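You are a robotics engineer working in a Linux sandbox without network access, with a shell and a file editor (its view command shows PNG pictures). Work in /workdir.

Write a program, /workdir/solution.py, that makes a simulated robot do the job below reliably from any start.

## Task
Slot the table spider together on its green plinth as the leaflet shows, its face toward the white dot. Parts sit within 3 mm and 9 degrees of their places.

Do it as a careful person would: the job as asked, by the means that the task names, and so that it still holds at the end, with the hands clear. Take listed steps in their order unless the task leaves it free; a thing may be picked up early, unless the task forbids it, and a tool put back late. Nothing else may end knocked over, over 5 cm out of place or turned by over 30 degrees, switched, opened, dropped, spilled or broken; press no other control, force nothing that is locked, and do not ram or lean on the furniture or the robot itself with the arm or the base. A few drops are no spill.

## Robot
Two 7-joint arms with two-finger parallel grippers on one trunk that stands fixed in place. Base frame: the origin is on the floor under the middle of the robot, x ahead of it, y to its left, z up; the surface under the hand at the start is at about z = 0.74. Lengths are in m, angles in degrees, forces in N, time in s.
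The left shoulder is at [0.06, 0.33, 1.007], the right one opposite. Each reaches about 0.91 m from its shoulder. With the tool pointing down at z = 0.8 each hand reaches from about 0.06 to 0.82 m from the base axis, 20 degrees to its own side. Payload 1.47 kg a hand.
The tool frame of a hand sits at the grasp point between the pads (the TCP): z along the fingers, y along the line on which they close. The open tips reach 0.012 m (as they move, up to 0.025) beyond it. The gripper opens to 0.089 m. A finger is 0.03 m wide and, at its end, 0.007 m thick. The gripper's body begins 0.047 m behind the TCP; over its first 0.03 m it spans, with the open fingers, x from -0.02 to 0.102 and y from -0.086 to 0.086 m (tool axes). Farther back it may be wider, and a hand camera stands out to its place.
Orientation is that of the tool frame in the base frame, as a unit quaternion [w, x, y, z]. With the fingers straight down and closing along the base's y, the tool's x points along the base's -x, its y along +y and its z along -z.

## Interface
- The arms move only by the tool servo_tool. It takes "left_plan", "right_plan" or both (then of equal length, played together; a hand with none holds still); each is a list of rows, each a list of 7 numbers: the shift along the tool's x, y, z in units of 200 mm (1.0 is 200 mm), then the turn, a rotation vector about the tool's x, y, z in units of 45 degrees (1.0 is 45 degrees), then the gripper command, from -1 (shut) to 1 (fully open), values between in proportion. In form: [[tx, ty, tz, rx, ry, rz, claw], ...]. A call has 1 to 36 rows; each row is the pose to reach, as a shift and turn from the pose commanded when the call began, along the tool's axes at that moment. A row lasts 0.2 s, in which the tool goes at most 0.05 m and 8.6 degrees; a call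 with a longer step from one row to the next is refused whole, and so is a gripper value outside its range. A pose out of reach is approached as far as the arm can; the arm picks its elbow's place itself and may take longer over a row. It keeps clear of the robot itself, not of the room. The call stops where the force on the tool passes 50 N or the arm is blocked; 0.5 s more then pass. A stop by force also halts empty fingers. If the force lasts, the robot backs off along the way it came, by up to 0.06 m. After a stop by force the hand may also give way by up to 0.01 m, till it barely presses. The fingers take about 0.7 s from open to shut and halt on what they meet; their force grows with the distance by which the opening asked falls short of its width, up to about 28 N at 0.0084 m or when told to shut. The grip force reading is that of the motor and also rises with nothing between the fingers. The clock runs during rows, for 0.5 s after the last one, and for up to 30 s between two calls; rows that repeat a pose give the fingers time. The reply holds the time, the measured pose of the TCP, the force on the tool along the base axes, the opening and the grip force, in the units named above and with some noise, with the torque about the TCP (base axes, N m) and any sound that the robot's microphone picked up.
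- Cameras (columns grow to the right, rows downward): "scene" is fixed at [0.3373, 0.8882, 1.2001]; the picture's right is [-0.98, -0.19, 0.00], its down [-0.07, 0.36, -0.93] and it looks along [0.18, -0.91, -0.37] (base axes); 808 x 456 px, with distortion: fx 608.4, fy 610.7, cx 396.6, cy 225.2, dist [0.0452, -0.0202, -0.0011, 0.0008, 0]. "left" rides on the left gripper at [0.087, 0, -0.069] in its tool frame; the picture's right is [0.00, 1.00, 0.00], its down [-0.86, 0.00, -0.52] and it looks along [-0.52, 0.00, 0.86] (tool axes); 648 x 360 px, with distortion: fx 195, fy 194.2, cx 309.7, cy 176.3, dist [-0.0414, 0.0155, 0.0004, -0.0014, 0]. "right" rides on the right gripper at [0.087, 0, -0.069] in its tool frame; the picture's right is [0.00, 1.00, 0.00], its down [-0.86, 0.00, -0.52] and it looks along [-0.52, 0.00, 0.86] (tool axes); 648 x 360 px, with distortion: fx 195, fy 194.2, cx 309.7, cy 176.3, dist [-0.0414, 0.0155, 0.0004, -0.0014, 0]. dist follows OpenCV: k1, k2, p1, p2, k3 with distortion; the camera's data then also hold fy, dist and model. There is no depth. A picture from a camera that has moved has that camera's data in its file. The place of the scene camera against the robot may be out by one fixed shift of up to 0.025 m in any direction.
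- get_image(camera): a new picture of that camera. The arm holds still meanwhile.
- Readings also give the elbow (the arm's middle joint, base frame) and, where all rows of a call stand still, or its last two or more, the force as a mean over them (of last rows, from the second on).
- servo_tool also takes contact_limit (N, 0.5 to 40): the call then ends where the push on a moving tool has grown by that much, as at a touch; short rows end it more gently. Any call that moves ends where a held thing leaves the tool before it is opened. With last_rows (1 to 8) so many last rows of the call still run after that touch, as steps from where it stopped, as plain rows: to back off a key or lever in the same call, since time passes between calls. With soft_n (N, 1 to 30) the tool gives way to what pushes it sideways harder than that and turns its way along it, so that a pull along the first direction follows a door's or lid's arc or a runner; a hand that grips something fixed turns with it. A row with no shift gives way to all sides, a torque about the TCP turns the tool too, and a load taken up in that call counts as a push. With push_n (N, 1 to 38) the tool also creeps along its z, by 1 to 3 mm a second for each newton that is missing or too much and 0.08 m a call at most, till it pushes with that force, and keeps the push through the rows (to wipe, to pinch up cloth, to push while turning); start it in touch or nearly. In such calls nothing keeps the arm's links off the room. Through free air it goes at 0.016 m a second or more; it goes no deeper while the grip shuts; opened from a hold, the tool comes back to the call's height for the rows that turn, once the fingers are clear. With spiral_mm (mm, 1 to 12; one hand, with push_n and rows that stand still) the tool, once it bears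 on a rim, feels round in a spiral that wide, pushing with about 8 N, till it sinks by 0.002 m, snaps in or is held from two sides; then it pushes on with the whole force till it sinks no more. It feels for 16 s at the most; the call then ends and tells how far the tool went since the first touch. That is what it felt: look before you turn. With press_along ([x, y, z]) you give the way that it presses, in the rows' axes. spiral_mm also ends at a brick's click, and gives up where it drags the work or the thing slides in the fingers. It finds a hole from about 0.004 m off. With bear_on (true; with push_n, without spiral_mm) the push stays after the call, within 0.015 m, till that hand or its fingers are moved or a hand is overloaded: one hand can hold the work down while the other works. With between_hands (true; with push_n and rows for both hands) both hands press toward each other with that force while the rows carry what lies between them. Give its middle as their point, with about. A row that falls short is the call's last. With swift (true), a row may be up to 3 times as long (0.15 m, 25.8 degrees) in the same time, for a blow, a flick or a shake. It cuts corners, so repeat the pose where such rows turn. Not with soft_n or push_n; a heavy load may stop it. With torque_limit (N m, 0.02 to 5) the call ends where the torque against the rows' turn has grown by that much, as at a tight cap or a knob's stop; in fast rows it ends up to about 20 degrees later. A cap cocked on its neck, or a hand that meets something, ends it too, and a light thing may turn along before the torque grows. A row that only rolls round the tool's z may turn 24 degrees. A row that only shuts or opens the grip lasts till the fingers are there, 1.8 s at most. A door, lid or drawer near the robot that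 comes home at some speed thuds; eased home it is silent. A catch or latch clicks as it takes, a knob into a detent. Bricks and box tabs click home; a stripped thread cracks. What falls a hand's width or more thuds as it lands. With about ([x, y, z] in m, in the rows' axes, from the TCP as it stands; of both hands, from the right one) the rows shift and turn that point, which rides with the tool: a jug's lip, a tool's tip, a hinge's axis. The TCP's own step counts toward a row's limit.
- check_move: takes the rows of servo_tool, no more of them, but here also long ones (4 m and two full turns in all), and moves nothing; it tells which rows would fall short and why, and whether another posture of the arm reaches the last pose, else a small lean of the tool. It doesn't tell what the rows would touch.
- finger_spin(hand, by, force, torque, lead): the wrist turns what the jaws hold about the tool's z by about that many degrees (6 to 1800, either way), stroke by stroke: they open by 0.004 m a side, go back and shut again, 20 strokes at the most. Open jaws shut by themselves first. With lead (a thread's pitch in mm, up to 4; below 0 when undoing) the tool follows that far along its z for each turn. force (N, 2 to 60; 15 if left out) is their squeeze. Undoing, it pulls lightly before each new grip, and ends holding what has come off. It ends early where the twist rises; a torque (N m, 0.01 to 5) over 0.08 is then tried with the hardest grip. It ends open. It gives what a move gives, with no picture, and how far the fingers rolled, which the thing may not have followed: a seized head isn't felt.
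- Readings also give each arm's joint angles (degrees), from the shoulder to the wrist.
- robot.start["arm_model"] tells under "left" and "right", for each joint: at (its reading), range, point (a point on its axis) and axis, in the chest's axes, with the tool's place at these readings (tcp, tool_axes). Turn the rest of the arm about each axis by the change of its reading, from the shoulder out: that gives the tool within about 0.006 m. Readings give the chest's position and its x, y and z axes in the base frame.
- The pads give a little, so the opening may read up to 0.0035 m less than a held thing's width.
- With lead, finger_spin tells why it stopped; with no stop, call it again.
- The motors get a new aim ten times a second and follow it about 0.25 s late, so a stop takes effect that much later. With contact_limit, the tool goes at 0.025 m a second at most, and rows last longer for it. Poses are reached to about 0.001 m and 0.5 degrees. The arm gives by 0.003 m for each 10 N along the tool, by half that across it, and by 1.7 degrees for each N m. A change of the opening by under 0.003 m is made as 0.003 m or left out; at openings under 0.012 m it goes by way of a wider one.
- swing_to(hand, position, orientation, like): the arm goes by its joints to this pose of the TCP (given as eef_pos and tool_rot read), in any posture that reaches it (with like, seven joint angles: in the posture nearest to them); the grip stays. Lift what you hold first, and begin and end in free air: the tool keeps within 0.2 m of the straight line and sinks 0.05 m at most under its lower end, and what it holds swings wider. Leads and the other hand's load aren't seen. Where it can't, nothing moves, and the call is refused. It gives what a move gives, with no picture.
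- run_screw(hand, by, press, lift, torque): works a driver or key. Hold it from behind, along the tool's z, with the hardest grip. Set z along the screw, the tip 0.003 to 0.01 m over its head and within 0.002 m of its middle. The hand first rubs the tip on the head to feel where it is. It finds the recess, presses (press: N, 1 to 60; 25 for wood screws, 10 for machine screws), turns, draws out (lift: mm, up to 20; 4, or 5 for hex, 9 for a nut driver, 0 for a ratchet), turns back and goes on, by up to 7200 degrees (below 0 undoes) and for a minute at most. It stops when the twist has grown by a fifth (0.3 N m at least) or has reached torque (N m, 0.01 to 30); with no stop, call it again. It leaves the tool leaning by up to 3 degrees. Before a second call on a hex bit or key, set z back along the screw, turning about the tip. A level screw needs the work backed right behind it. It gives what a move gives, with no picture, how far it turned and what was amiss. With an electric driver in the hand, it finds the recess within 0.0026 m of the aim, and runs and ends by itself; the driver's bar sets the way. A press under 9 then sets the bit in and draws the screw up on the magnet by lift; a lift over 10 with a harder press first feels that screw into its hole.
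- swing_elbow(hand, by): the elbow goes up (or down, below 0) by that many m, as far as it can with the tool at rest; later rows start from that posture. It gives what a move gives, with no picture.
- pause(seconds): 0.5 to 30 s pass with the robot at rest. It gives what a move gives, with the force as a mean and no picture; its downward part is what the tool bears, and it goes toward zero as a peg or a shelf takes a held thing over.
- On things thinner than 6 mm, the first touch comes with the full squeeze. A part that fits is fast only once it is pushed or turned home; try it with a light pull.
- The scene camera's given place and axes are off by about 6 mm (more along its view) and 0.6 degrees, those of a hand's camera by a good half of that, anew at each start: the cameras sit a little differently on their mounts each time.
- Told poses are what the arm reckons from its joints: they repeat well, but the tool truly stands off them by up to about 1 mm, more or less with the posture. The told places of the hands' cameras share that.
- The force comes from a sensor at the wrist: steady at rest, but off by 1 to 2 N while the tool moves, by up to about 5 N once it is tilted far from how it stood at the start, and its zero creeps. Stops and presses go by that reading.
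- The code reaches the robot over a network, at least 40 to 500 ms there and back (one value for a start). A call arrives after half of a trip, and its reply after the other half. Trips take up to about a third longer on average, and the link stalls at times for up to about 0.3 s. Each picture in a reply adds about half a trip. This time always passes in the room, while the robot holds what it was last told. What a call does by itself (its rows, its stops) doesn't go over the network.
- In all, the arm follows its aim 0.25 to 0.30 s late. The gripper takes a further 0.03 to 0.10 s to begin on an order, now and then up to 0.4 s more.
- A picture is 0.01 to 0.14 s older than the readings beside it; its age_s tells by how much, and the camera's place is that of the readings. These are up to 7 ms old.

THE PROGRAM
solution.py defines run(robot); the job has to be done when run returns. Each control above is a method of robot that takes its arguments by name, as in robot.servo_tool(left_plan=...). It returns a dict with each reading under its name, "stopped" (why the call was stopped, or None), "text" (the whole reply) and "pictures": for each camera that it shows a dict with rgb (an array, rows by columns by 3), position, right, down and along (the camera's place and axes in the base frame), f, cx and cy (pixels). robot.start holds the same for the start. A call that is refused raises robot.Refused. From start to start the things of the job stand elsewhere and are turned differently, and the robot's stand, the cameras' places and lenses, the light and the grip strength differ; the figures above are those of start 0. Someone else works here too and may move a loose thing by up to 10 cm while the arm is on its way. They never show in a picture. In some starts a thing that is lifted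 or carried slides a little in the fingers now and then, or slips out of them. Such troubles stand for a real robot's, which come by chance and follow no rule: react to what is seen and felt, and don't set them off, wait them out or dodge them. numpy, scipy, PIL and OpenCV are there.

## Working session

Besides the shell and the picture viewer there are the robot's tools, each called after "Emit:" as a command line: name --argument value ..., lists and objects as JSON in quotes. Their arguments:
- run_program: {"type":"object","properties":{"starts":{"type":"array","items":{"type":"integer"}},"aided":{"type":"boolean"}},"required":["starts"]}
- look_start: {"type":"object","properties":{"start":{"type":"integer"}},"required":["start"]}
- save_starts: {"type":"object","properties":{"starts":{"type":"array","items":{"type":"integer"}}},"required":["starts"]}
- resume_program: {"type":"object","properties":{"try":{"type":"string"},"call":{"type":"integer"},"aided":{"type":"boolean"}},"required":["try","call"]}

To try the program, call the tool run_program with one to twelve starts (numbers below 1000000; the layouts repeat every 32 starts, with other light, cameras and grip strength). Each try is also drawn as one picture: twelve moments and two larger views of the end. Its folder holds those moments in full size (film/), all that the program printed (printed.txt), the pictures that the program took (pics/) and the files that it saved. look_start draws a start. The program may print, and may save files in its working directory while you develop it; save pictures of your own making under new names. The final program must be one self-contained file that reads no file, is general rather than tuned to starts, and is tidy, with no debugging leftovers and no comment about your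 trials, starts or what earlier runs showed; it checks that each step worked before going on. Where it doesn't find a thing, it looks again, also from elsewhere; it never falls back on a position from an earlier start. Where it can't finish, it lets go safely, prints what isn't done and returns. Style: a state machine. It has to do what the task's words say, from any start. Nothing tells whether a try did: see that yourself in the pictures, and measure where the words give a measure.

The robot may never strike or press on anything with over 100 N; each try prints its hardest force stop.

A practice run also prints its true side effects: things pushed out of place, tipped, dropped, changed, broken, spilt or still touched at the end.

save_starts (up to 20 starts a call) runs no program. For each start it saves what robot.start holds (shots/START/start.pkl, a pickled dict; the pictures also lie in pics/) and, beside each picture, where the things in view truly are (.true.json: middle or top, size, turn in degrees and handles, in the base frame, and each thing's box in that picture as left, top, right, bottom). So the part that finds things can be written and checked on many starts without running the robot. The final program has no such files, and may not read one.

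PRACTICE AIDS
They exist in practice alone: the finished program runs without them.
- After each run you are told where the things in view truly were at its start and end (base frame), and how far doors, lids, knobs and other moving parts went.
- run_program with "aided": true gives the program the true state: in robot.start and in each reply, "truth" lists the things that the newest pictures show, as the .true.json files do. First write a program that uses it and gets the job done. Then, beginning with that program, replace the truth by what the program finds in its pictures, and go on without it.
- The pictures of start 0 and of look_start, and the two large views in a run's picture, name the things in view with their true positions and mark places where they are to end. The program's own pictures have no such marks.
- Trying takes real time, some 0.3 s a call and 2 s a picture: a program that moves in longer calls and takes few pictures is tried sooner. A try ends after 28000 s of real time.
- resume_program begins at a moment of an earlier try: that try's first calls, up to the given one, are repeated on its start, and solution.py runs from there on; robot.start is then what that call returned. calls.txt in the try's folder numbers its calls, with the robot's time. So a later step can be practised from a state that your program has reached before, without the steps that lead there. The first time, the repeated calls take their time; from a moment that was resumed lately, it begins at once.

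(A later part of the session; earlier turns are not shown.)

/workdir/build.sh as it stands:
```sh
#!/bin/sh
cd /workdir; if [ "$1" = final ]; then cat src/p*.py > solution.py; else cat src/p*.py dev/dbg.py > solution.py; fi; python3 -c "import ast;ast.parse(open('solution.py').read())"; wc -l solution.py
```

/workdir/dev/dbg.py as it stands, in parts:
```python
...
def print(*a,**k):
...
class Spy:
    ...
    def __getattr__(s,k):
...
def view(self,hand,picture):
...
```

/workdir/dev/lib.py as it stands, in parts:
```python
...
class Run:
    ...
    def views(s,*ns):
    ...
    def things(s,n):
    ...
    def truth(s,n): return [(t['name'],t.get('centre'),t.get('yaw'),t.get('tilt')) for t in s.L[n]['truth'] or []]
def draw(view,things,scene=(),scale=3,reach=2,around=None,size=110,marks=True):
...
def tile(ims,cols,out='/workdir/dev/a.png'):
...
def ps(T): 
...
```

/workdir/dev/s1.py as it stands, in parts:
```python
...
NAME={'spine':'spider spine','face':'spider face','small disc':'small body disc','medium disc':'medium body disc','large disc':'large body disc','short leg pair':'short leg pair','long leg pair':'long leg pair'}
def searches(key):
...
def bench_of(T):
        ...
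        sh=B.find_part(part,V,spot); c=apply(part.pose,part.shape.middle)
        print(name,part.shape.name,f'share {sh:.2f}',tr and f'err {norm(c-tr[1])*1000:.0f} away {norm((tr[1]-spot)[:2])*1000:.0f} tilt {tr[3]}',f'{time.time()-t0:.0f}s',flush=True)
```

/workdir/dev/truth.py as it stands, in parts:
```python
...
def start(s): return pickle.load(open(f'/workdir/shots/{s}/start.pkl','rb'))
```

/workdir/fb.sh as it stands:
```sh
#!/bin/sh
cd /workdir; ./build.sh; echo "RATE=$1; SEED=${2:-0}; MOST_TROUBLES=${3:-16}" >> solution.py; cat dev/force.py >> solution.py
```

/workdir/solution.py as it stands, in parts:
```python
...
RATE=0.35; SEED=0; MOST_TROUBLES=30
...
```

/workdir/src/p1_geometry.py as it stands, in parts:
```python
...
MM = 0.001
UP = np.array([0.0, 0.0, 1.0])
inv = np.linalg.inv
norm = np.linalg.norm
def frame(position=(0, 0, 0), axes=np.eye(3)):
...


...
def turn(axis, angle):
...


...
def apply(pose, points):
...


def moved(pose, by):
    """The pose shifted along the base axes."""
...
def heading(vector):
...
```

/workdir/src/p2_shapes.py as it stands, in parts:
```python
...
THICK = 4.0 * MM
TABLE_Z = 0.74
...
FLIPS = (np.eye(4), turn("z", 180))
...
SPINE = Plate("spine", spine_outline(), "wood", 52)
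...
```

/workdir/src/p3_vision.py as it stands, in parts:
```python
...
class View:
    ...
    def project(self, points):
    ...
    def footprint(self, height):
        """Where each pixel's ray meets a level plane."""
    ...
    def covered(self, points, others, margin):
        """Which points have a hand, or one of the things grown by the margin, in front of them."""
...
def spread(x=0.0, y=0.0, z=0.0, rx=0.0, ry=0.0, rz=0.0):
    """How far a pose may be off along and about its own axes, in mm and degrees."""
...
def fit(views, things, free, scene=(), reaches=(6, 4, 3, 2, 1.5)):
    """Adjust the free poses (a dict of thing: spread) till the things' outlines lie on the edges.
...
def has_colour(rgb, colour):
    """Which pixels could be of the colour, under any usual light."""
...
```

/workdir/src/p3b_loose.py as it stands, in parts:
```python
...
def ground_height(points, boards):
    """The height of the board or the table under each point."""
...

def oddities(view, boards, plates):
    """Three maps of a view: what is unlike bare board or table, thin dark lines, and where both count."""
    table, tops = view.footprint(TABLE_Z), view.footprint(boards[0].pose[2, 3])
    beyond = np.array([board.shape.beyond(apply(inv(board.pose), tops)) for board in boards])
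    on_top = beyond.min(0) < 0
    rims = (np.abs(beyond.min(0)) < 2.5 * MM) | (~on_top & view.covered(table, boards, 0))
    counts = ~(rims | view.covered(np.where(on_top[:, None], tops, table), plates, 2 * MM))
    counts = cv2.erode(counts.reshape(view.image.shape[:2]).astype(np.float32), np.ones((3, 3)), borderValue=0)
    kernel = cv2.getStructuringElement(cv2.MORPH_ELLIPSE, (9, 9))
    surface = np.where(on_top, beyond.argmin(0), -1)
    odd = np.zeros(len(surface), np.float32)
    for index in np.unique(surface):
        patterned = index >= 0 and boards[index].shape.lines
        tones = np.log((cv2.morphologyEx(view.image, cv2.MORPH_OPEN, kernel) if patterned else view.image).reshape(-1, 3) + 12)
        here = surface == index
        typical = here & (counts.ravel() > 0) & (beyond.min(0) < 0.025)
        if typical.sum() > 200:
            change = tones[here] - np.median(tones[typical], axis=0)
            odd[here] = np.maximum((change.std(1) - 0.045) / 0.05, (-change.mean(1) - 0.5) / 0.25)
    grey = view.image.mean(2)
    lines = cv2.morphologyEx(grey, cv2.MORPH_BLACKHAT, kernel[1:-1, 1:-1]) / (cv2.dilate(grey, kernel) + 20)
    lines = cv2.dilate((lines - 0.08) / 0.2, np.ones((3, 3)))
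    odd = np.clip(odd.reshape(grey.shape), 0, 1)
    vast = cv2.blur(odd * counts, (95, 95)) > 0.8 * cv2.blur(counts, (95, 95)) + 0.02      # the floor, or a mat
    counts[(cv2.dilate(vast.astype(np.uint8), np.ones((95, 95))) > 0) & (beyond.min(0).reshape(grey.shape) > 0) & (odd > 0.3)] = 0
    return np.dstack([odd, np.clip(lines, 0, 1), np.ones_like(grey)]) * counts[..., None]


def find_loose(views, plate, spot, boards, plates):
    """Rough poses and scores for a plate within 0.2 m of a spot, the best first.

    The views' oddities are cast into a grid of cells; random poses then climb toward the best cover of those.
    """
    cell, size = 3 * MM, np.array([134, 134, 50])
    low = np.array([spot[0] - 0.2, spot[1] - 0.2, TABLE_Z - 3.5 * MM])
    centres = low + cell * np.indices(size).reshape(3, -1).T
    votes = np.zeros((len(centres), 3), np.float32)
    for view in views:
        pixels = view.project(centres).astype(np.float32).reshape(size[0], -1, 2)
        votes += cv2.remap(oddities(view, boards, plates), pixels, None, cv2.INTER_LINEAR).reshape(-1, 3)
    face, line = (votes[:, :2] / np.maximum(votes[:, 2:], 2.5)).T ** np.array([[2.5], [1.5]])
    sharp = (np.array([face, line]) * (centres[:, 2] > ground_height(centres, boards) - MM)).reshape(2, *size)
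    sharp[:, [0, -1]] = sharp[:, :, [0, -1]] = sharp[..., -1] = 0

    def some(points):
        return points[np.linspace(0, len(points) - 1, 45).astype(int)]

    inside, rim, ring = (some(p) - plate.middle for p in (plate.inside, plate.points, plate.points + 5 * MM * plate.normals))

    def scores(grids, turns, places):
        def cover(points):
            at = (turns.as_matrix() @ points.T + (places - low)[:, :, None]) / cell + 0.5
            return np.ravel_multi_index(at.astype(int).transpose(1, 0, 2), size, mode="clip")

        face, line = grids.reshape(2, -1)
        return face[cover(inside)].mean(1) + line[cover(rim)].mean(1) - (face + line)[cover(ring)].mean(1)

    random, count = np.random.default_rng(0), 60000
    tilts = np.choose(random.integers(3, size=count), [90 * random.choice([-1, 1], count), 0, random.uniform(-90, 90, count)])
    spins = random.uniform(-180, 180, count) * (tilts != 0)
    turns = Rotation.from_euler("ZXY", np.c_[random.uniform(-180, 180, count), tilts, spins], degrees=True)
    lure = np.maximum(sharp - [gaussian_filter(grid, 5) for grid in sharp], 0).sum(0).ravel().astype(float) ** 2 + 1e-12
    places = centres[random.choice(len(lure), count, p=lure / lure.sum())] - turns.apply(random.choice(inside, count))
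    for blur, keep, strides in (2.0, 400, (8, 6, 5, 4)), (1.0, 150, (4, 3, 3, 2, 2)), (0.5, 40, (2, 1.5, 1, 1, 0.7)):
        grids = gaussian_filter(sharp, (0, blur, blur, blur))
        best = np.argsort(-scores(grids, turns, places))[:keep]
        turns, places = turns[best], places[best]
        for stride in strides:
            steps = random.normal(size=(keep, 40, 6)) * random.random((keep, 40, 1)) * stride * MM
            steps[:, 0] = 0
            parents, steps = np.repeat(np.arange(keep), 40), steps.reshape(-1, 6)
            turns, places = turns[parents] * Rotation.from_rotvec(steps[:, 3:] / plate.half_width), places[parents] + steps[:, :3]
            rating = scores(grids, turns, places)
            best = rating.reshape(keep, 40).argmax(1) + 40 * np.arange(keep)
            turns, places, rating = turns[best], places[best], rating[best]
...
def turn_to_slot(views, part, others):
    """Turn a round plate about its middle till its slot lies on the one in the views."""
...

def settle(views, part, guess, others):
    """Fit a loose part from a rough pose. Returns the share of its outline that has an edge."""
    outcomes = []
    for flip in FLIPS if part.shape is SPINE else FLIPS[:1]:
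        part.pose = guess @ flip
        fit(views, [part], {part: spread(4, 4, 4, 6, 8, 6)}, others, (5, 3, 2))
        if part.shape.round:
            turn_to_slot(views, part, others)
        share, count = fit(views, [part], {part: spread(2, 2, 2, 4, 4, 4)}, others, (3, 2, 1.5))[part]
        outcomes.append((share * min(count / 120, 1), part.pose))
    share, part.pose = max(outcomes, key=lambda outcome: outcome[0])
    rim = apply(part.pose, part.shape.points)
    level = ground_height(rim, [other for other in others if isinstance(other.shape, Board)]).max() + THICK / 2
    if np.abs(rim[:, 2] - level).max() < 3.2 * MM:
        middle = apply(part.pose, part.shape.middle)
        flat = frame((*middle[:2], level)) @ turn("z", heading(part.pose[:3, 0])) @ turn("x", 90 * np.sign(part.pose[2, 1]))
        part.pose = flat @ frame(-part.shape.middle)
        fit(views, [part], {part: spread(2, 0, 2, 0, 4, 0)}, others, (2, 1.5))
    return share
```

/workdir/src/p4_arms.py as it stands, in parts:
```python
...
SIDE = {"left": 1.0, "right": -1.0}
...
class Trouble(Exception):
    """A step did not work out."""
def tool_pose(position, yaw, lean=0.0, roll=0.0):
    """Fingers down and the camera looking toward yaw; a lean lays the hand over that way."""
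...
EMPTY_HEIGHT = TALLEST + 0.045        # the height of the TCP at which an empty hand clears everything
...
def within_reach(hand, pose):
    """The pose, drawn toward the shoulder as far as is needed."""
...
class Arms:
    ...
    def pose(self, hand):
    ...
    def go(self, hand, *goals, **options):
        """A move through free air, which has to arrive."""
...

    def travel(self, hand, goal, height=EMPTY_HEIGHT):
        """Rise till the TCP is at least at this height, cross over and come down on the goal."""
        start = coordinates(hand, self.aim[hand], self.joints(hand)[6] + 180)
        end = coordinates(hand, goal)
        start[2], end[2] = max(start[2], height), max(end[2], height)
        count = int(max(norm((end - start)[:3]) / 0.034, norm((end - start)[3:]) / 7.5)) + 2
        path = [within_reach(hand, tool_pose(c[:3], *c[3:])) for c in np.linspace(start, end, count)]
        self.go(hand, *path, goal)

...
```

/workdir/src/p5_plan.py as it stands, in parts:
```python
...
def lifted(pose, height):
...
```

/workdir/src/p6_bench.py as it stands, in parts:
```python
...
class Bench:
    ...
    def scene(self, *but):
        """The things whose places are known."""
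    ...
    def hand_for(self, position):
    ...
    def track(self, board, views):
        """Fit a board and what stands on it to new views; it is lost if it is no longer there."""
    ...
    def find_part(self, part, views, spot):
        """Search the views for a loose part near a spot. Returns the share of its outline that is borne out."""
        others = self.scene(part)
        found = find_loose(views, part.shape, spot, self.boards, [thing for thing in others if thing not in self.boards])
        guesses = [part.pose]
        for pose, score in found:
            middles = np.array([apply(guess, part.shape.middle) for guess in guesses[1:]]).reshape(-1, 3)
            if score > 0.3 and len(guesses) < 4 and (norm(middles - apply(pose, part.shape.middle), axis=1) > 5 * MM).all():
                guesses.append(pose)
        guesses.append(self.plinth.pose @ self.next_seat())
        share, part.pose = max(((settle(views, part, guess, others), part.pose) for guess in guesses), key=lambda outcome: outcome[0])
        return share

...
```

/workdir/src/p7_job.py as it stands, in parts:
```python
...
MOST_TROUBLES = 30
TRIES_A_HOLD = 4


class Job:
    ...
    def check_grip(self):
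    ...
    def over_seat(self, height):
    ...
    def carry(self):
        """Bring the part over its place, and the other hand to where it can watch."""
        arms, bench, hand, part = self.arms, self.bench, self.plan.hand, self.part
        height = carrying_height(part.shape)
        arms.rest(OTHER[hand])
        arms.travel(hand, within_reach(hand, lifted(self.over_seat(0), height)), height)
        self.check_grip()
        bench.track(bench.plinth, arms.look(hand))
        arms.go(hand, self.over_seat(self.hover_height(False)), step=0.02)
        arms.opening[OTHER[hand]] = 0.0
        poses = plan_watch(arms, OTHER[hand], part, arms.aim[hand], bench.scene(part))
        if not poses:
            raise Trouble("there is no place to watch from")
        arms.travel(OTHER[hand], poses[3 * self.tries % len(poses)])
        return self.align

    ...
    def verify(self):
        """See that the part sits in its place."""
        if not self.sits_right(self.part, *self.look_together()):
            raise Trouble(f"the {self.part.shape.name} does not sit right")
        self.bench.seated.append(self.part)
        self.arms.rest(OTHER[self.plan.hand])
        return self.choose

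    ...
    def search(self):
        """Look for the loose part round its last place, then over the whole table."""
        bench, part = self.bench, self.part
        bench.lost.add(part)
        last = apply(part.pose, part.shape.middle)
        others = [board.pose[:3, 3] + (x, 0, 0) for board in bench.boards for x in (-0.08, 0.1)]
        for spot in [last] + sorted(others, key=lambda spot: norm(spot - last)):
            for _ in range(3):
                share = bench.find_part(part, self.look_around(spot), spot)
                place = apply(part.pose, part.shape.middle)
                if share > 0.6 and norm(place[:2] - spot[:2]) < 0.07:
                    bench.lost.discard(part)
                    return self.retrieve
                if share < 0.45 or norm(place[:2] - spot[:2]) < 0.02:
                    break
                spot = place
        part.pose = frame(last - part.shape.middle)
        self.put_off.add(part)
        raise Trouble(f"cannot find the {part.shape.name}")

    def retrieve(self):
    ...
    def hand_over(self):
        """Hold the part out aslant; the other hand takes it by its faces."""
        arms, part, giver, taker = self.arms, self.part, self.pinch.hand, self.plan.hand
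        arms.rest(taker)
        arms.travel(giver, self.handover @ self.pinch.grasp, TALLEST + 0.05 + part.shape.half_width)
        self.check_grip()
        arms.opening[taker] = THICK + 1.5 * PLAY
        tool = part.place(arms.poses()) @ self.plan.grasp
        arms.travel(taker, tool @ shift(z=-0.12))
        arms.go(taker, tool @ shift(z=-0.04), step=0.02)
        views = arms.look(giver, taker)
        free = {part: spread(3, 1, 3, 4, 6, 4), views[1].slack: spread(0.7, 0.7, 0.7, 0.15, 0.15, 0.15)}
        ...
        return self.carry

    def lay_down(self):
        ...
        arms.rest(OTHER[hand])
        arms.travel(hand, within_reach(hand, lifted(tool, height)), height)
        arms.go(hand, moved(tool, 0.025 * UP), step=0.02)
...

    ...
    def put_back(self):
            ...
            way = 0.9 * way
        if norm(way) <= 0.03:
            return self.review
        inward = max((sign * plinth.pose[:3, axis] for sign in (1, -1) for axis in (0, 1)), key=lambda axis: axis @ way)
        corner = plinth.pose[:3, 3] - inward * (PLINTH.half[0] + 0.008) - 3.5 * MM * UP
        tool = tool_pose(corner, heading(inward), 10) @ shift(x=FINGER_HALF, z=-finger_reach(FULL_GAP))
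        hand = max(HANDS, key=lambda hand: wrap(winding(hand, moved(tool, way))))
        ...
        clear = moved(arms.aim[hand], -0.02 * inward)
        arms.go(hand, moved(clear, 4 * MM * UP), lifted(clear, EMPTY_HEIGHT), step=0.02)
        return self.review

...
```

```bash
cd /workdir && python3 - <<'E'
p='src/p3b_loose.py'; s=open(p).read()
s=s.replace('''def oddities(view, boards, plates):
    """Three maps of a view: what is unlike bare board or table, thin dark lines, and where both count."""''','''def oddities(view, colour, boards, plates):
    """Three maps of a view: what has the colour and is not bare board or table, thin dark lines, and where both count."""''')
s=s.replace('''    return np.dstack([odd, np.clip(lines, 0, 1), np.ones_like(grey)]) * counts[..., None]''','''    odd *= np.where(has_colour(view.image, colour), 1, 0.6)
    return np.dstack([odd, np.clip(lines, 0, 1), np.ones_like(grey)]) * counts[..., None]''')
s=s.replace("oddities(view, boards, plates), pixels","oddities(view, plate.colour, boards, plates), pixels")
s=s.replace('''    sharp = (np.array([face, line]) * (centres[:, 2] > ground_height(centres, boards) - MM)).reshape(2, *size)
''','''    likely = np.interp(norm(centres[:, :2] - spot[:2], axis=1), (0.11, 0.25), (1, 0.5))
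    sharp = (np.array([face, line]) * likely * (centres[:, 2] > ground_height(centres, boards) - MM)).reshape(2, *size)
''')
s=s.replace('''        best = np.argsort(-scores(grids, turns, places))[:keep]
''','''        best = spread_out(scores(grids, turns, places), places, keep)
''')
s=s.replace('''def find_loose(''','''def spread_out(ratings, places, count):
    """The indices of the best places, such that no neighbourhood takes more than a fifth of them."""
    order = np.argsort(-ratings)
    _, squares = np.unique(places[order, :2] // 0.05 @ (1, 1000), return_inverse=True)
    ranks = np.zeros(len(order), int)
    for square in range(squares.max() + 1):
        ranks[squares == square] = np.arange((squares == square).sum())
    return order[np.argsort(ranks >= count / 5, kind="stable")[:count]]


def find_loose(''')
a=s.index("def settle(")
s=s[:a]+'''def settle(views, part, guess, others):
    """Fit a loose part from a rough pose, freely and as lying flat. Returns the share of its outline that has an edge."""
    plate, outcomes = part.shape, []

    def rate(rough, fine, bonus):
        fit(views, [part], {part: rough}, others, (5, 3, 2))
        if plate.round:
            turn_to_slot(views, part, others)
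        share, count = fit(views, [part], {part: fine}, others, (3, 2, 1.5))[part]
        outcomes.append((share * min(count / 120, 1) + bonus, part.pose))

    for flip in FLIPS if plate is SPINE else FLIPS[:1]:
        part.pose = guess @ flip
        rate(spread(4, 4, 4, 6, 8, 6), spread(2, 2, 2, 4, 4, 4), 0)
        rim, middle = apply(part.pose, plate.points), apply(part.pose, plate.middle)
        level = ground_height(rim, [other for other in others if isinstance(other.shape, Board)]).max() + THICK / 2
        if np.abs(rim[:, 2] - level).max() < 12 * MM:
            flat = frame((*middle[:2], level)) @ turn("z", heading(part.pose[:3, 0])) @ turn("x", 90 * np.sign(part.pose[2, 1]))
            part.pose = flat @ frame(-plate.middle)
            rate(spread(3, 0, 3, 0, 6, 0), spread(2, 0, 2, 0, 4, 0), 0.06)
    share, part.pose = max(outcomes, key=lambda outcome: outcome[0])
    return share
'''
open(p,'w').write(s)
p='src/p6_bench.py'; s=open(p).read()
s=s.replace('''            if score > 0.3 and len(guesses) < 4 and (norm(middles - apply(pose, part.shape.middle), axis=1) > 5 * MM).all():''','''            if score > 0.15 and len(guesses) < 6 and (norm(middles - apply(pose, part.shape.middle), axis=1) > 5 * MM * len(middles)).all():''')
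open(p,'w').write(s)
E
cat >> dev/s1.py <<'E'
  if not sys.argv[1:]:
    for d in sorted(glob.glob('/workdir/runs/017_*/drops.json')):
        R=Run('17:'+d.split('start')[1].split('/')[0])
        for D in json.load(open(d)):
            V=R.views(*D['ns']); T=R.things(D['ns'][1]); part=T[D['index']]; B=bench_of(T); B.lost={T[i] for i in D['lost']}|{part}; t0=time.time()
            B.seated=[]; part.pose=frame(D['spot']); part.bearer=None
            sh=B.find_part(part,V,np.array(D['spot'])); c=apply(part.pose,part.shape.middle)
            tr=sorted([x for n in D['ns'] for x in R.truth(n) if x[0]==NAME[part.shape.name]],key=lambda x:norm(x[1]-c))[0]
            print(d.split('/')[3],part.shape.name,f'share {sh:.2f} err {norm(c-tr[1])*1000:.0f} tilt {tr[3]} vs {np.degrees(np.arccos(abs(part.pose[2,2]))):.0f}',f'{time.time()-t0:.0f}s',flush=True)
E
sed -i "s/tilt {tr\[3\]}',f'{time/tilt {tr[3]} vs {np.degrees(np.arccos(abs(part.pose[2,2]))):.0f}',f'{time/" dev/s1.py
(python3 dev/s1.py > dev/o1.txt &  python3 dev/s1.py 19:3 19:7 > dev/o2.txt; wait); cat dev/o1.txt dev/o2.txt
```

```text
017_start10 medium disc share 0.97 err 0 tilt 90 vs 90 16s
017_start10 medium disc share 0.94 err 0 tilt 1 vs 0 16s
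017_start10 short leg pair share 0.96 err 0 tilt 6 vs 6 15s
017_start10 long leg pair share 0.28 err 174 tilt 0 vs 8 12s
017_start13 small disc share 0.89 err 1 tilt 90 vs 90 23s
017_start13 long leg pair share 0.86 err 1 tilt 90 vs 90 19s
017_start13 short leg pair share 0.97 err 0 tilt 5 vs 5 17s
017_start13 face share 1.06 err 1 tilt 90 vs 90 21s
017_start4 medium disc share 0.92 err 1 tilt 90 vs 86 19s
017_start4 small disc share 0.86 err 1 tilt 0 vs 1 20s
19:3:35 spine share 0.91 err 2 away 6 tilt 0 vs 0 20s
19:3:681 large disc share 0.18 err 505 away 474 tilt 90 vs 2 17s
19:7:77 small disc share 0.97 err 2 away 39 tilt 89 vs 90 20s
19:7:162 large disc share 0.89 err 1 away 43 tilt 90 vs 90 21s
19:7:226 medium disc share 0.45 err 148 away 58 tilt 90 vs 37 21s
19:7:245 medium disc share 0.84 err 1 away 29 tilt 90 vs 90 21s
19:7:343 medium disc share 0.36 err 38 away 10 tilt 90 vs 88 22s
19:7:367 medium disc share 0.85 err 1 away 1 tilt 90 vs 90 17s
19:7:504 long leg pair share 0.77 err 1 away 25 tilt 4 vs 4 16s
```

```bash
cd /workdir && cat > dev/s2.py <<'E'
import sys; keys=sys.argv[1:]; sys.argv=sys.argv[:1]
from s1 import *
ims=[]
for key in keys:
  for name,R,V,T,part,tr in searches(key):
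    B=bench_of(T); spot=apply(part.pose,part.shape.middle); B.lost={part}; plates=[t for t in B.scene(part) if t not in B.boards]
    for b in B.boards:
        if norm(b.pose[:2,3]-spot[:2])<0.25: B.track(b,V)
    F=find_loose(V,part.shape,spot,B.boards,plates); print(name,tr)
    for p,s in F[:40:5]: print(round(s,2),np.round(apply(p,part.shape.middle)-tr[1],3),round(np.degrees(np.arccos(abs(p[2,2])))))
    row=[]
    for v in V:
        c=v.project(np.array([tr[1]]))[0]; o=oddities(v,part.shape.colour,B.boards,plates); m=np.dstack([o[...,1]*255,o[...,0]*255,(1-o[...,2])*120]).astype(np.uint8)
        row.append([cv2.resize(cv2.getRectSubPix(np.ascontiguousarray(i),(200,130),tuple(c)),None,fx=1.4,fy=1.4)[::-1,::-1] for i in (v.image[:,:,::-1].clip(0,255).astype(np.uint8),m)])
    ims+=[i[0] for i in row]+[i[1] for i in row]
tile(ims,5)
E
cd dev && python3 s2.py 19:7:226 19:7:343
```

```text
19:7:226:226 ('medium body disc', [0.665, -0.213, 0.755], -96.0, 90)
0.38 [ 0.011 -0.006  0.018] 82
0.36 [ 0.01  -0.014  0.018] 45
0.26 [-0.121  0.083  0.02 ] 54
0.22 [-0.121  0.087  0.022] 60
0.16 [-0.043  0.011  0.001] 87
0.16 [-0.068 -0.082  0.026] 54
0.14 [-0.023  0.009  0.016] 71
0.14 [-0.041 -0.084  0.001] 88
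19:7:343:343 ('medium body disc', [0.645, -0.227, 0.755], 90.0, 90)
0.27 [ 0.037 -0.007  0.023] 25
0.23 [-0.028  0.022  0.   ] 86
0.21 [-0.017  0.029  0.   ] 86
0.21 [ 0.019 -0.008  0.011] 37
0.2 [0.063 0.012 0.027] 39
0.19 [0.062 0.    0.026] 42
0.19 [ 0.013 -0.025  0.012] 67
0.18 [-0.027 -0.065  0.021] 82
```

View /workdir/dev/a.png

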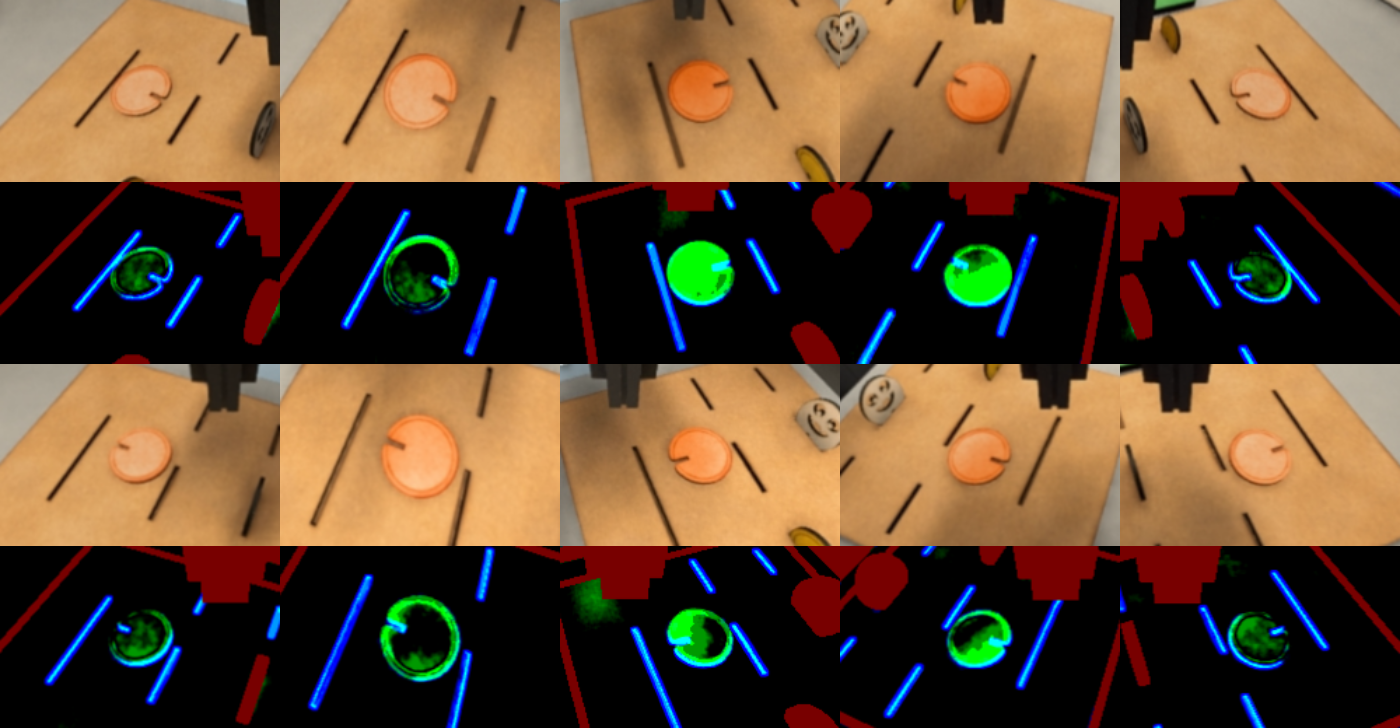

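```bash
cd /workdir && python3 - <<'E'
p='src/p3b_loose.py'; s=open(p).read()
a=s.index("def oddities("); b=s.index("def spread_out(")
s=s[:a]+'''def oddities(view, boards, plates):
    """Three maps of a view: what is unlike bare board or table, edges and thin dark lines, and where both count."""
    size = view.image.shape[:2]
    table, tops = view.footprint(TABLE_Z), view.footprint(boards[0].pose[2, 3])
    beyond = np.array([board.shape.beyond(apply(inv(board.pose), tops)) for board in boards])
    on_top = beyond.min(0) < 0
    known = (np.abs(beyond.min(0)) < 2.5 * MM) | (~on_top & view.covered(table, boards, 0))
    for board in boards:
        for plate, slot in board.shape.slots:
            known |= (np.abs(apply(inv(board.pose @ slot), tops)[:, :2]) < (plate.half_width + 2 * MM, 3.5 * MM)).all(1)
    counts = ~(known | view.covered(np.where(on_top[:, None], tops, table), plates, 2 * MM))
    counts = cv2.erode(counts.reshape(size).astype(np.float32), np.ones((3, 3)), borderValue=0)
    kernel = cv2.getStructuringElement(cv2.MORPH_ELLIPSE, (9, 9))
    surface = np.where(on_top, beyond.argmin(0), -1).reshape(size)
    nearness = beyond.min(0).reshape(size)
    odd, edges = np.zeros(size, np.float32), np.zeros(size, np.float32)
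    for index in np.unique(surface):
        patterned = index >= 0 and boards[index].shape.lines
        tones = np.log((cv2.morphologyEx(view.image, cv2.MORPH_OPEN, kernel) if patterned else view.image) + 12)
        here = surface == index
        edges[here] = norm(np.dstack(np.gradient(cv2.blur(tones, (2, 2)), axis=(0, 1)))[here], axis=1)
        typical = here & (counts > 0) & (nearness < 0.025)
        if typical.sum() > 200:
            change = tones[here] - np.median(tones[typical], axis=0)
            odd[here] = np.maximum((change.std(1) - 0.04) / 0.05, (-change.mean(1) - 0.5) / 0.25)
    grey = view.image.mean(2)
    lines = cv2.morphologyEx(grey, cv2.MORPH_BLACKHAT, kernel[1:-1, 1:-1]) / (cv2.dilate(grey, kernel) + 20)
    lines = np.maximum(cv2.dilate((lines - 0.08) / 0.2, np.ones((3, 3))), np.minimum((edges - 0.04) / 0.08, 0.8))
    odd = np.clip(odd, 0, 1)
    vast = cv2.blur(odd * counts, (95, 95)) > 0.8 * cv2.blur(counts, (95, 95)) + 0.02      # the floor, or a mat
    counts[(cv2.dilate(vast.astype(np.uint8), np.ones((95, 95))) > 0) & (nearness > 0) & (odd > 0.3)] = 0
    return np.dstack([odd, np.clip(lines, 0, 1), np.ones_like(grey)]) * counts[..., None]


'''+s[b:]
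s=s.replace("oddities(view, plate.colour, boards, plates), pixels","oddities(view, boards, plates), pixels")
s=s.replace('''    sharp = (np.array([face, line]) * likely * (centres[:, 2] > ground_height(centres, boards) - MM)).reshape(2, *size)
''','''    air = centres[:, 2] - ground_height(centres, boards)
    sharp = (np.array([face, line]) * likely * (air > -MM)).reshape(2, *size)
''')
a=s.index("    def scores(grids"); b=s.index("    random, count =")
s=s[:a]+'''    def cells(points, turns, places):
        at = (turns.as_matrix() @ points.T + (places - low)[:, :, None]) / cell + 0.5
        return np.ravel_multi_index(at.astype(int).transpose(1, 0, 2), size, mode="clip")

    def scores(grids, turns, places):
        (face, line), (inner, edge, outer) = grids.reshape(2, -1), (cells(points, turns, places) for points in (inside, rim, ring))
        resting = np.interp(air[edge].min(1), (4 * MM, 12 * MM), (1, 0.65))
        return resting * (face[inner].mean(1) + line[edge].mean(1) - (face + line)[outer].mean(1))

'''+s[b:]
s=s.replace('''turns.apply(random.choice(inside, count))
''','''turns.apply(random.choice(inside, count))
    places[:, 2] -= (air[cells(rim, turns, places)].min(1) - THICK / 2) * (random.random(count) < 0.6)
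''')
open(p,'w').write(s)
E
sed -i 's/oddities(v,part.shape.colour,/oddities(v,/' dev/s2.py
(python3 dev/s1.py > dev/o1.txt &  python3 dev/s1.py 19:3 19:7 > dev/o2.txt; wait); cat dev/o1.txt dev/o2.txt
```

```text
017_start10 medium disc share 0.97 err 0 tilt 90 vs 90 24s
017_start10 medium disc share 0.94 err 0 tilt 1 vs 0 18s
017_start10 short leg pair share 0.96 err 0 tilt 6 vs 6 17s
017_start10 long leg pair share 0.77 err 1 tilt 96 vs 84 16s
017_start13 small disc share 0.89 err 1 tilt 90 vs 90 19s
017_start13 long leg pair share 0.86 err 1 tilt 90 vs 90 19s
017_start13 short leg pair share 0.97 err 0 tilt 5 vs 5 19s
017_start13 face share 1.06 err 1 tilt 90 vs 90 18s
017_start4 medium disc share 0.90 err 2 tilt 90 vs 86 20s
017_start4 small disc share 0.86 err 1 tilt 0 vs 1 17s
19:3:35 spine share 0.91 err 2 away 6 tilt 0 vs 0 24s
19:3:681 large disc share 0.22 err 586 away 474 tilt 90 vs 23 24s
19:7:77 small disc share 0.98 err 2 away 39 tilt 89 vs 90 25s
19:7:162 large disc share 0.89 err 1 away 43 tilt 90 vs 90 19s
19:7:226 medium disc share 0.88 err 2 away 58 tilt 90 vs 90 18s
19:7:245 medium disc share 0.86 err 1 away 29 tilt 90 vs 90 23s
19:7:343 medium disc share 0.85 err 2 away 10 tilt 90 vs 84 22s
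19:7:367 medium disc share 0.85 err 1 away 1 tilt 90 vs 90 22s
19:7:504 long leg pair share 0.77 err 1 away 25 tilt 4 vs 4 16s
```

```bash
cd /workdir && python3 - <<'E'
p='src/p3b_loose.py'; s=open(p).read()
a=s.index("def settle(")
s=s[:a]+'''def settle(views, part, guess, others):
    """Fit a loose part from a rough pose, freely and as lying flat. Returns a rating, and the share of its outline that has an edge."""
    plate, outcomes = part.shape, []
    boards = [other for other in others if isinstance(other.shape, Board)]

    def rate(rough, fine, favour):
        fit(views, [part], {part: rough}, others, (5, 3, 2))
        if plate.round:
            turn_to_slot(views, part, others)
        share, count = fit(views, [part], {part: fine}, others, (3, 2, 1.5))[part]
        share *= min(count / 120, 1)
        outcomes.append((share * favour, share, part.pose))

    for flip in FLIPS if plate is SPINE else FLIPS[:1]:
        part.pose = guess @ flip
        rate(spread(4, 4, 4, 6, 8, 6), spread(2, 2, 2, 4, 4, 4), 1)
        rim, middle = apply(part.pose, plate.points), apply(part.pose, plate.middle)
        ground = ground_height(rim, boards)
        if np.abs(rim[:, 2] - ground.max()).max() < 14 * MM:
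            flat = frame((*middle[:2], ground.max() + THICK / 2)) @ turn("z", heading(part.pose[:3, 0])) @ turn("x", 90 * np.sign(part.pose[2, 1]))
            part.pose = flat @ frame(-plate.middle)
            rate(spread(3, 0, 3, 0, 6, 0), spread(2, 0, 2, 0, 4, 0), 1.03 if np.ptp(ground) else 1.2)
    return max(outcomes, key=lambda outcome: outcome[0])
'''
s=s.replace('''Returns a rating, and the share of its outline that has an edge."""''','''Returns its rating, share of outline with an edge, and pose."""''')
open(p,'w').write(s)
p='src/p6_bench.py'; s=open(p).read()
s=s.replace('''        share, part.pose = max(((settle(views, part, guess, others), part.pose) for guess in guesses), key=lambda outcome: outcome[0])''','''        _, share, part.pose = max((settle(views, part, guess, others) for guess in guesses), key=lambda outcome: outcome[0])''')
open(p,'w').write(s)
E
python3 dev/s1.py 19:7:343 19:7:226; awk '/^put_back n=621/{c++} c>=1' runs/019_start7/log.txt | grep '#' | grep servo | cut -c1-100; grep -E "^62[2-7] " runs/019_start7/joints.txt | cut -c1-330
```

```text
19:7:343:343 medium disc share 0.78 err 0 away 10 tilt 90 vs 90 13s
19:7:226:226 medium disc share 0.82 err 2 away 58 tilt 90 vs 90 13s
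      # 626 servo_tool right [434.4  53.8 772.5] [1.6, 0.0, 1.6] 0.0885 stopped in row 8 (right hand
      # 633 servo_tool right [434.6  53.6 772.3] [1.4, 0.0, 2.3] 0.0885 stopped in row 8 (right hand
      # 639 servo_tool right [432.   51.5 772.7] [1.8, -0.1, 1.5] 0.0885 stopped in row 8 (right han
      # 645 servo_tool right [433.3  54.2 772.4] [1.6, -0.4, 2.1] 0.0885 stopped in row 8 (right han
      # 651 servo_tool right [431.7  53.4 773.3] [1.5, -0.3, 2.0] 0.0885 stopped in row 8 (right han
      # 657 servo_tool right [433.3  52.9 772.9] [1.7, -0.1, 1.8] 0.0885 stopped in row 8 (right han
      # 663 servo_tool right [432.3  52.4 773.1] [1.7, 0.1, 1.4] 0.0885 stopped in row 8 (right hand
      # 669 servo_tool right [432.2  53.2 773. ] [1.8, -0.1, 1.4] 0.0885 stopped in row 8 (right han
      # 675 servo_tool right [433.3  52.5 771.8] [1.3, 0.3, 1.6] 0.0885 stopped in row 8 (right hand
622 servo_tool ['right_plan'] L [-4.9, -26.1, -1.6, 136.4, -0.5, 69.7, -140.7] [0.4003, 0.3696, 1.0001] R [-17.4, 54.7, 84.8, 100.5, -46.2, 80.2, -95.4] [0.4173, 0.0527, 0.9101] ["right joints allow a turn about the tool's z of: [300.0, -90.0]"]
623 servo_tool ['right_plan'] L [-4.9, -26.1, -1.6, 136.4, -0.5, 69.7, -140.7] [0.4003, 0.3697, 1.0001] R [-16.4, 56.7, 85.7, 99.2, -47.7, 82.8, -101.2] [0.4159, 0.0533, 0.9094] ["right joints allow a turn about the tool's z of: [310.0, -80.0]"]
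625 servo_tool ['right_plan'] L [-4.9, -26.1, -1.6, 136.4, -0.5, 69.7, -140.7] [0.4002, 0.3697, 1.0001] R [-13.3, 64.0, 74.8, 102.8, -56.7, 72.3, -100.0] [0.4246, 0.0532, 0.7943] ["right joints allow a turn about the tool's z of: [310.0, -80.0]"]
626 servo_tool ['right_plan', 'contact_limit'] L [-4.9, -26.1, -1.6, 136.4, -0.5, 69.7, -140.7] [0.4002, 0.3696, 1.0001] R [-11.8, 65.6, 72.0, 101.2, -58.2, 70.6, -100.8] [0.4344, 0.0538, 0.7725] ["right joints allow a turn about the tool's z of: [340.0, -80.0]", "stopped in row 8 (right hand): the force on the tool changed by a
627 servo_tool ['right_plan'] L [-4.9, -26.1, -1.6, 136.4, -0.5, 69.7, -140.7] [0.4003, 0.3696, 1.0001] R [-12.7, 63.0, 74.6, 100.0, -55.0, 73.6, -102.2] [0.439, 0.0526, 0.8059] ["right joints allow a turn about the tool's z of: [310.0, -80.0]"]
```

```bash
cd /workdir && python3 - <<'E'
exec(open('/workdir/dev/lib.py').read())
R=Run('19:7'); ims=[]
for n in (624,):
    T=R.things(n); v=R.views(n)[0]; ims.append(draw(v,T[:1],T,1)); print(ps(T[0].pose),ps(v.tools['right']))
import glob
f=sorted(glob.glob(R.dir+'/film/*')); print([x.split('/')[-1] for x in f])
ims.append(cv2.resize(cv2.imread(f[-3]),(648,360)))
tile(ims,2)
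E
```

```text
[567.17 49.96 751.77 | 0.03 0.05 -1.10] [415.05 52.74 909.53 | 179.65 -9.68 178.84]
['00_0s.png', '01_39s.png', '02_76s.png', '03_124s.png', '04_199s.png', '05_282s.png', '06_464s.png', '07_637s.png', '08_853s.png', '09_998s.png', '10_1176s.png', '11_1365s.png']
```

View /workdir/dev/a.png

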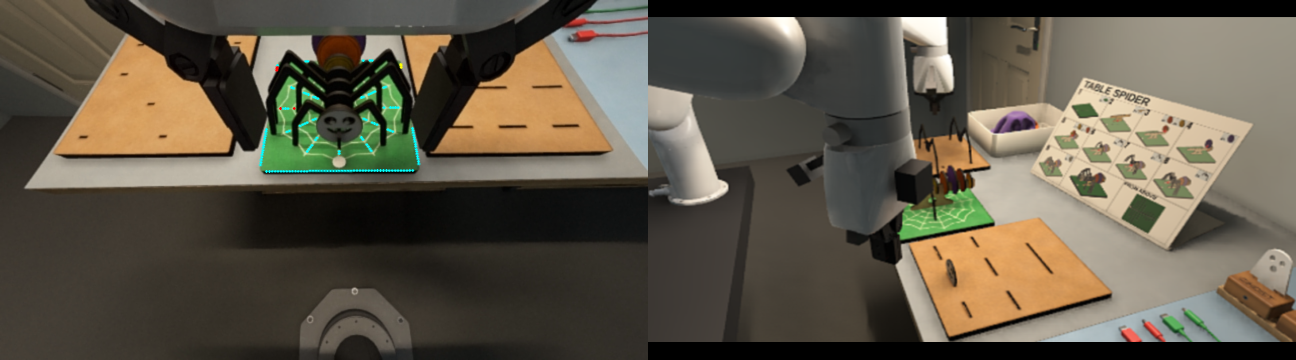

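```bash
cd /workdir && python3 - <<'E'
p='src/p7_job.py'; s=open(p).read()
def rep(a,b):
    global s
    assert s.count(a)==1,(s.count(a),a); s=s.replace(a,b)
rep("- 3.5 * MM * UP\n        tool = tool_pose(corner, heading(inward), 10)","- 5 * MM * UP\n        tool = tool_pose(corner, heading(inward), -8)")
rep("        if norm(way) <= 0.03:\n            return self.review","        if norm(way) <= 0.03 or self.tries > 2:\n            return self.review")
rep('''        arms.go(hand, moved(clear, 4 * MM * UP), lifted(clear, EMPTY_HEIGHT), step=0.02)
        return self.review''','''        arms.go(hand, moved(clear, 4 * MM * UP), lifted(clear, EMPTY_HEIGHT + 0.04), step=0.02)
        bench.lost.add(plinth)
        return self.survey''')
rep('''        self.bench.seated.append(self.part)
        self.arms.rest''','''        self.bench.seated.append(self.part)
        self.tries = 0
        self.arms.rest''')
rep('''        others = [board.pose[:3, 3] + (x, 0, 0) for board in bench.boards for x in (-0.08, 0.1)]
''','''        beside = [rack.pose[:3, 3] + (0, 0.22 * SIDE[bench.hand_for(rack.pose[:3, 3])], 0) for rack in bench.racks]
        others = [middle + (x, 0, 0) + self.random.uniform(-0.03, 0.03, 3)
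                  for middle in [board.pose[:3, 3] for board in bench.boards] + beside for x in (-0.08, 0.1)]
''')
rep('''        self.put_off.add(part)
        raise Trouble(f"cannot find''','''        self.put_off.add(part)
        self.troubles += MOST_TROUBLES // 3
        raise Trouble(f"cannot find''')
rep("arms.travel(hand, within_reach(hand, lifted(self.over_seat(0), height)), height)","arms.travel(hand, within_reach(hand, lifted(self.over_seat(0), height)), height, CARRYING_STEP)")
rep("TALLEST + 0.05 + part.shape.half_width)\n        self.check_grip()","TALLEST + 0.05 + part.shape.half_width, CARRYING_STEP)\n        self.check_grip()")
rep("arms.travel(hand, within_reach(hand, lifted(tool, height)), height)","arms.travel(hand, within_reach(hand, lifted(tool, height)), height, CARRYING_STEP)")
rep("TRIES_A_HOLD = 4\n","TRIES_A_HOLD = 4\nCARRYING_STEP = 0.018\n")
open(p,'w').write(s)
p='src/p4_arms.py'; s=open(p).read()
rep("def travel(self, hand, goal, height=EMPTY_HEIGHT):","def travel(self, hand, goal, height=EMPTY_HEIGHT, step=0.035):")
rep("norm((end - start)[:3]) / 0.034,","norm((end - start)[:3]) / (0.97 * step),")
rep("self.go(hand, *path, goal)","self.go(hand, *path, goal, step=step)")
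open(p,'w').write(s)
E
cat > dev/force.py <<'E'

# ---- practice only: open the fingers on the way, to rehearse the recovery
import random
_carry=Job.carry; _DONE=set(); _ARM=[None]
def _servo(**a):
    if _ARM[0] is not None:
        key=[k for k in a if k.endswith('_plan')][0]
        if key.startswith(JOB.plan.hand) and len(a[key])>4:
            u=_ARM[0]; _ARM[0]=None; i=int(u*(len(a[key])-1)); rows=[list(r) for r in a[key][:i+2]]
            for r in rows[i:]: r[6]=-0.72
            o=Spy.__getattr__(SPY,'servo_tool')(**{key:rows}); print('DROP',len(JOB.bench.seated),JOB.part.shape.name,round(u,2),o[key[:-5]+'_eef_pos'])
            o=Spy.__getattr__(SPY,'servo_tool')(**{key:[[0,0,0,0,0,0,-1]]}); o['stopped']='forced drop'
            return o
    return Spy.__getattr__(SPY,'servo_tool')(**a)
def carry(self):
    k=len(self.bench.seated); SPY.servo_tool=_servo
    rng=random.Random(int(SPY.start['left_eef_pos'][0]*1e4)*100+k+SEED*7919+int(SPY.start['pictures']['scene']['cx']*1000))
    if k not in _DONE and rng.random()<RATE: _DONE.add(k); _ARM[0]=rng.random()
    return _carry(self)
Job.carry=carry
E
./fb.sh 0.25 1 45
```

```text
1788 solution.py
```

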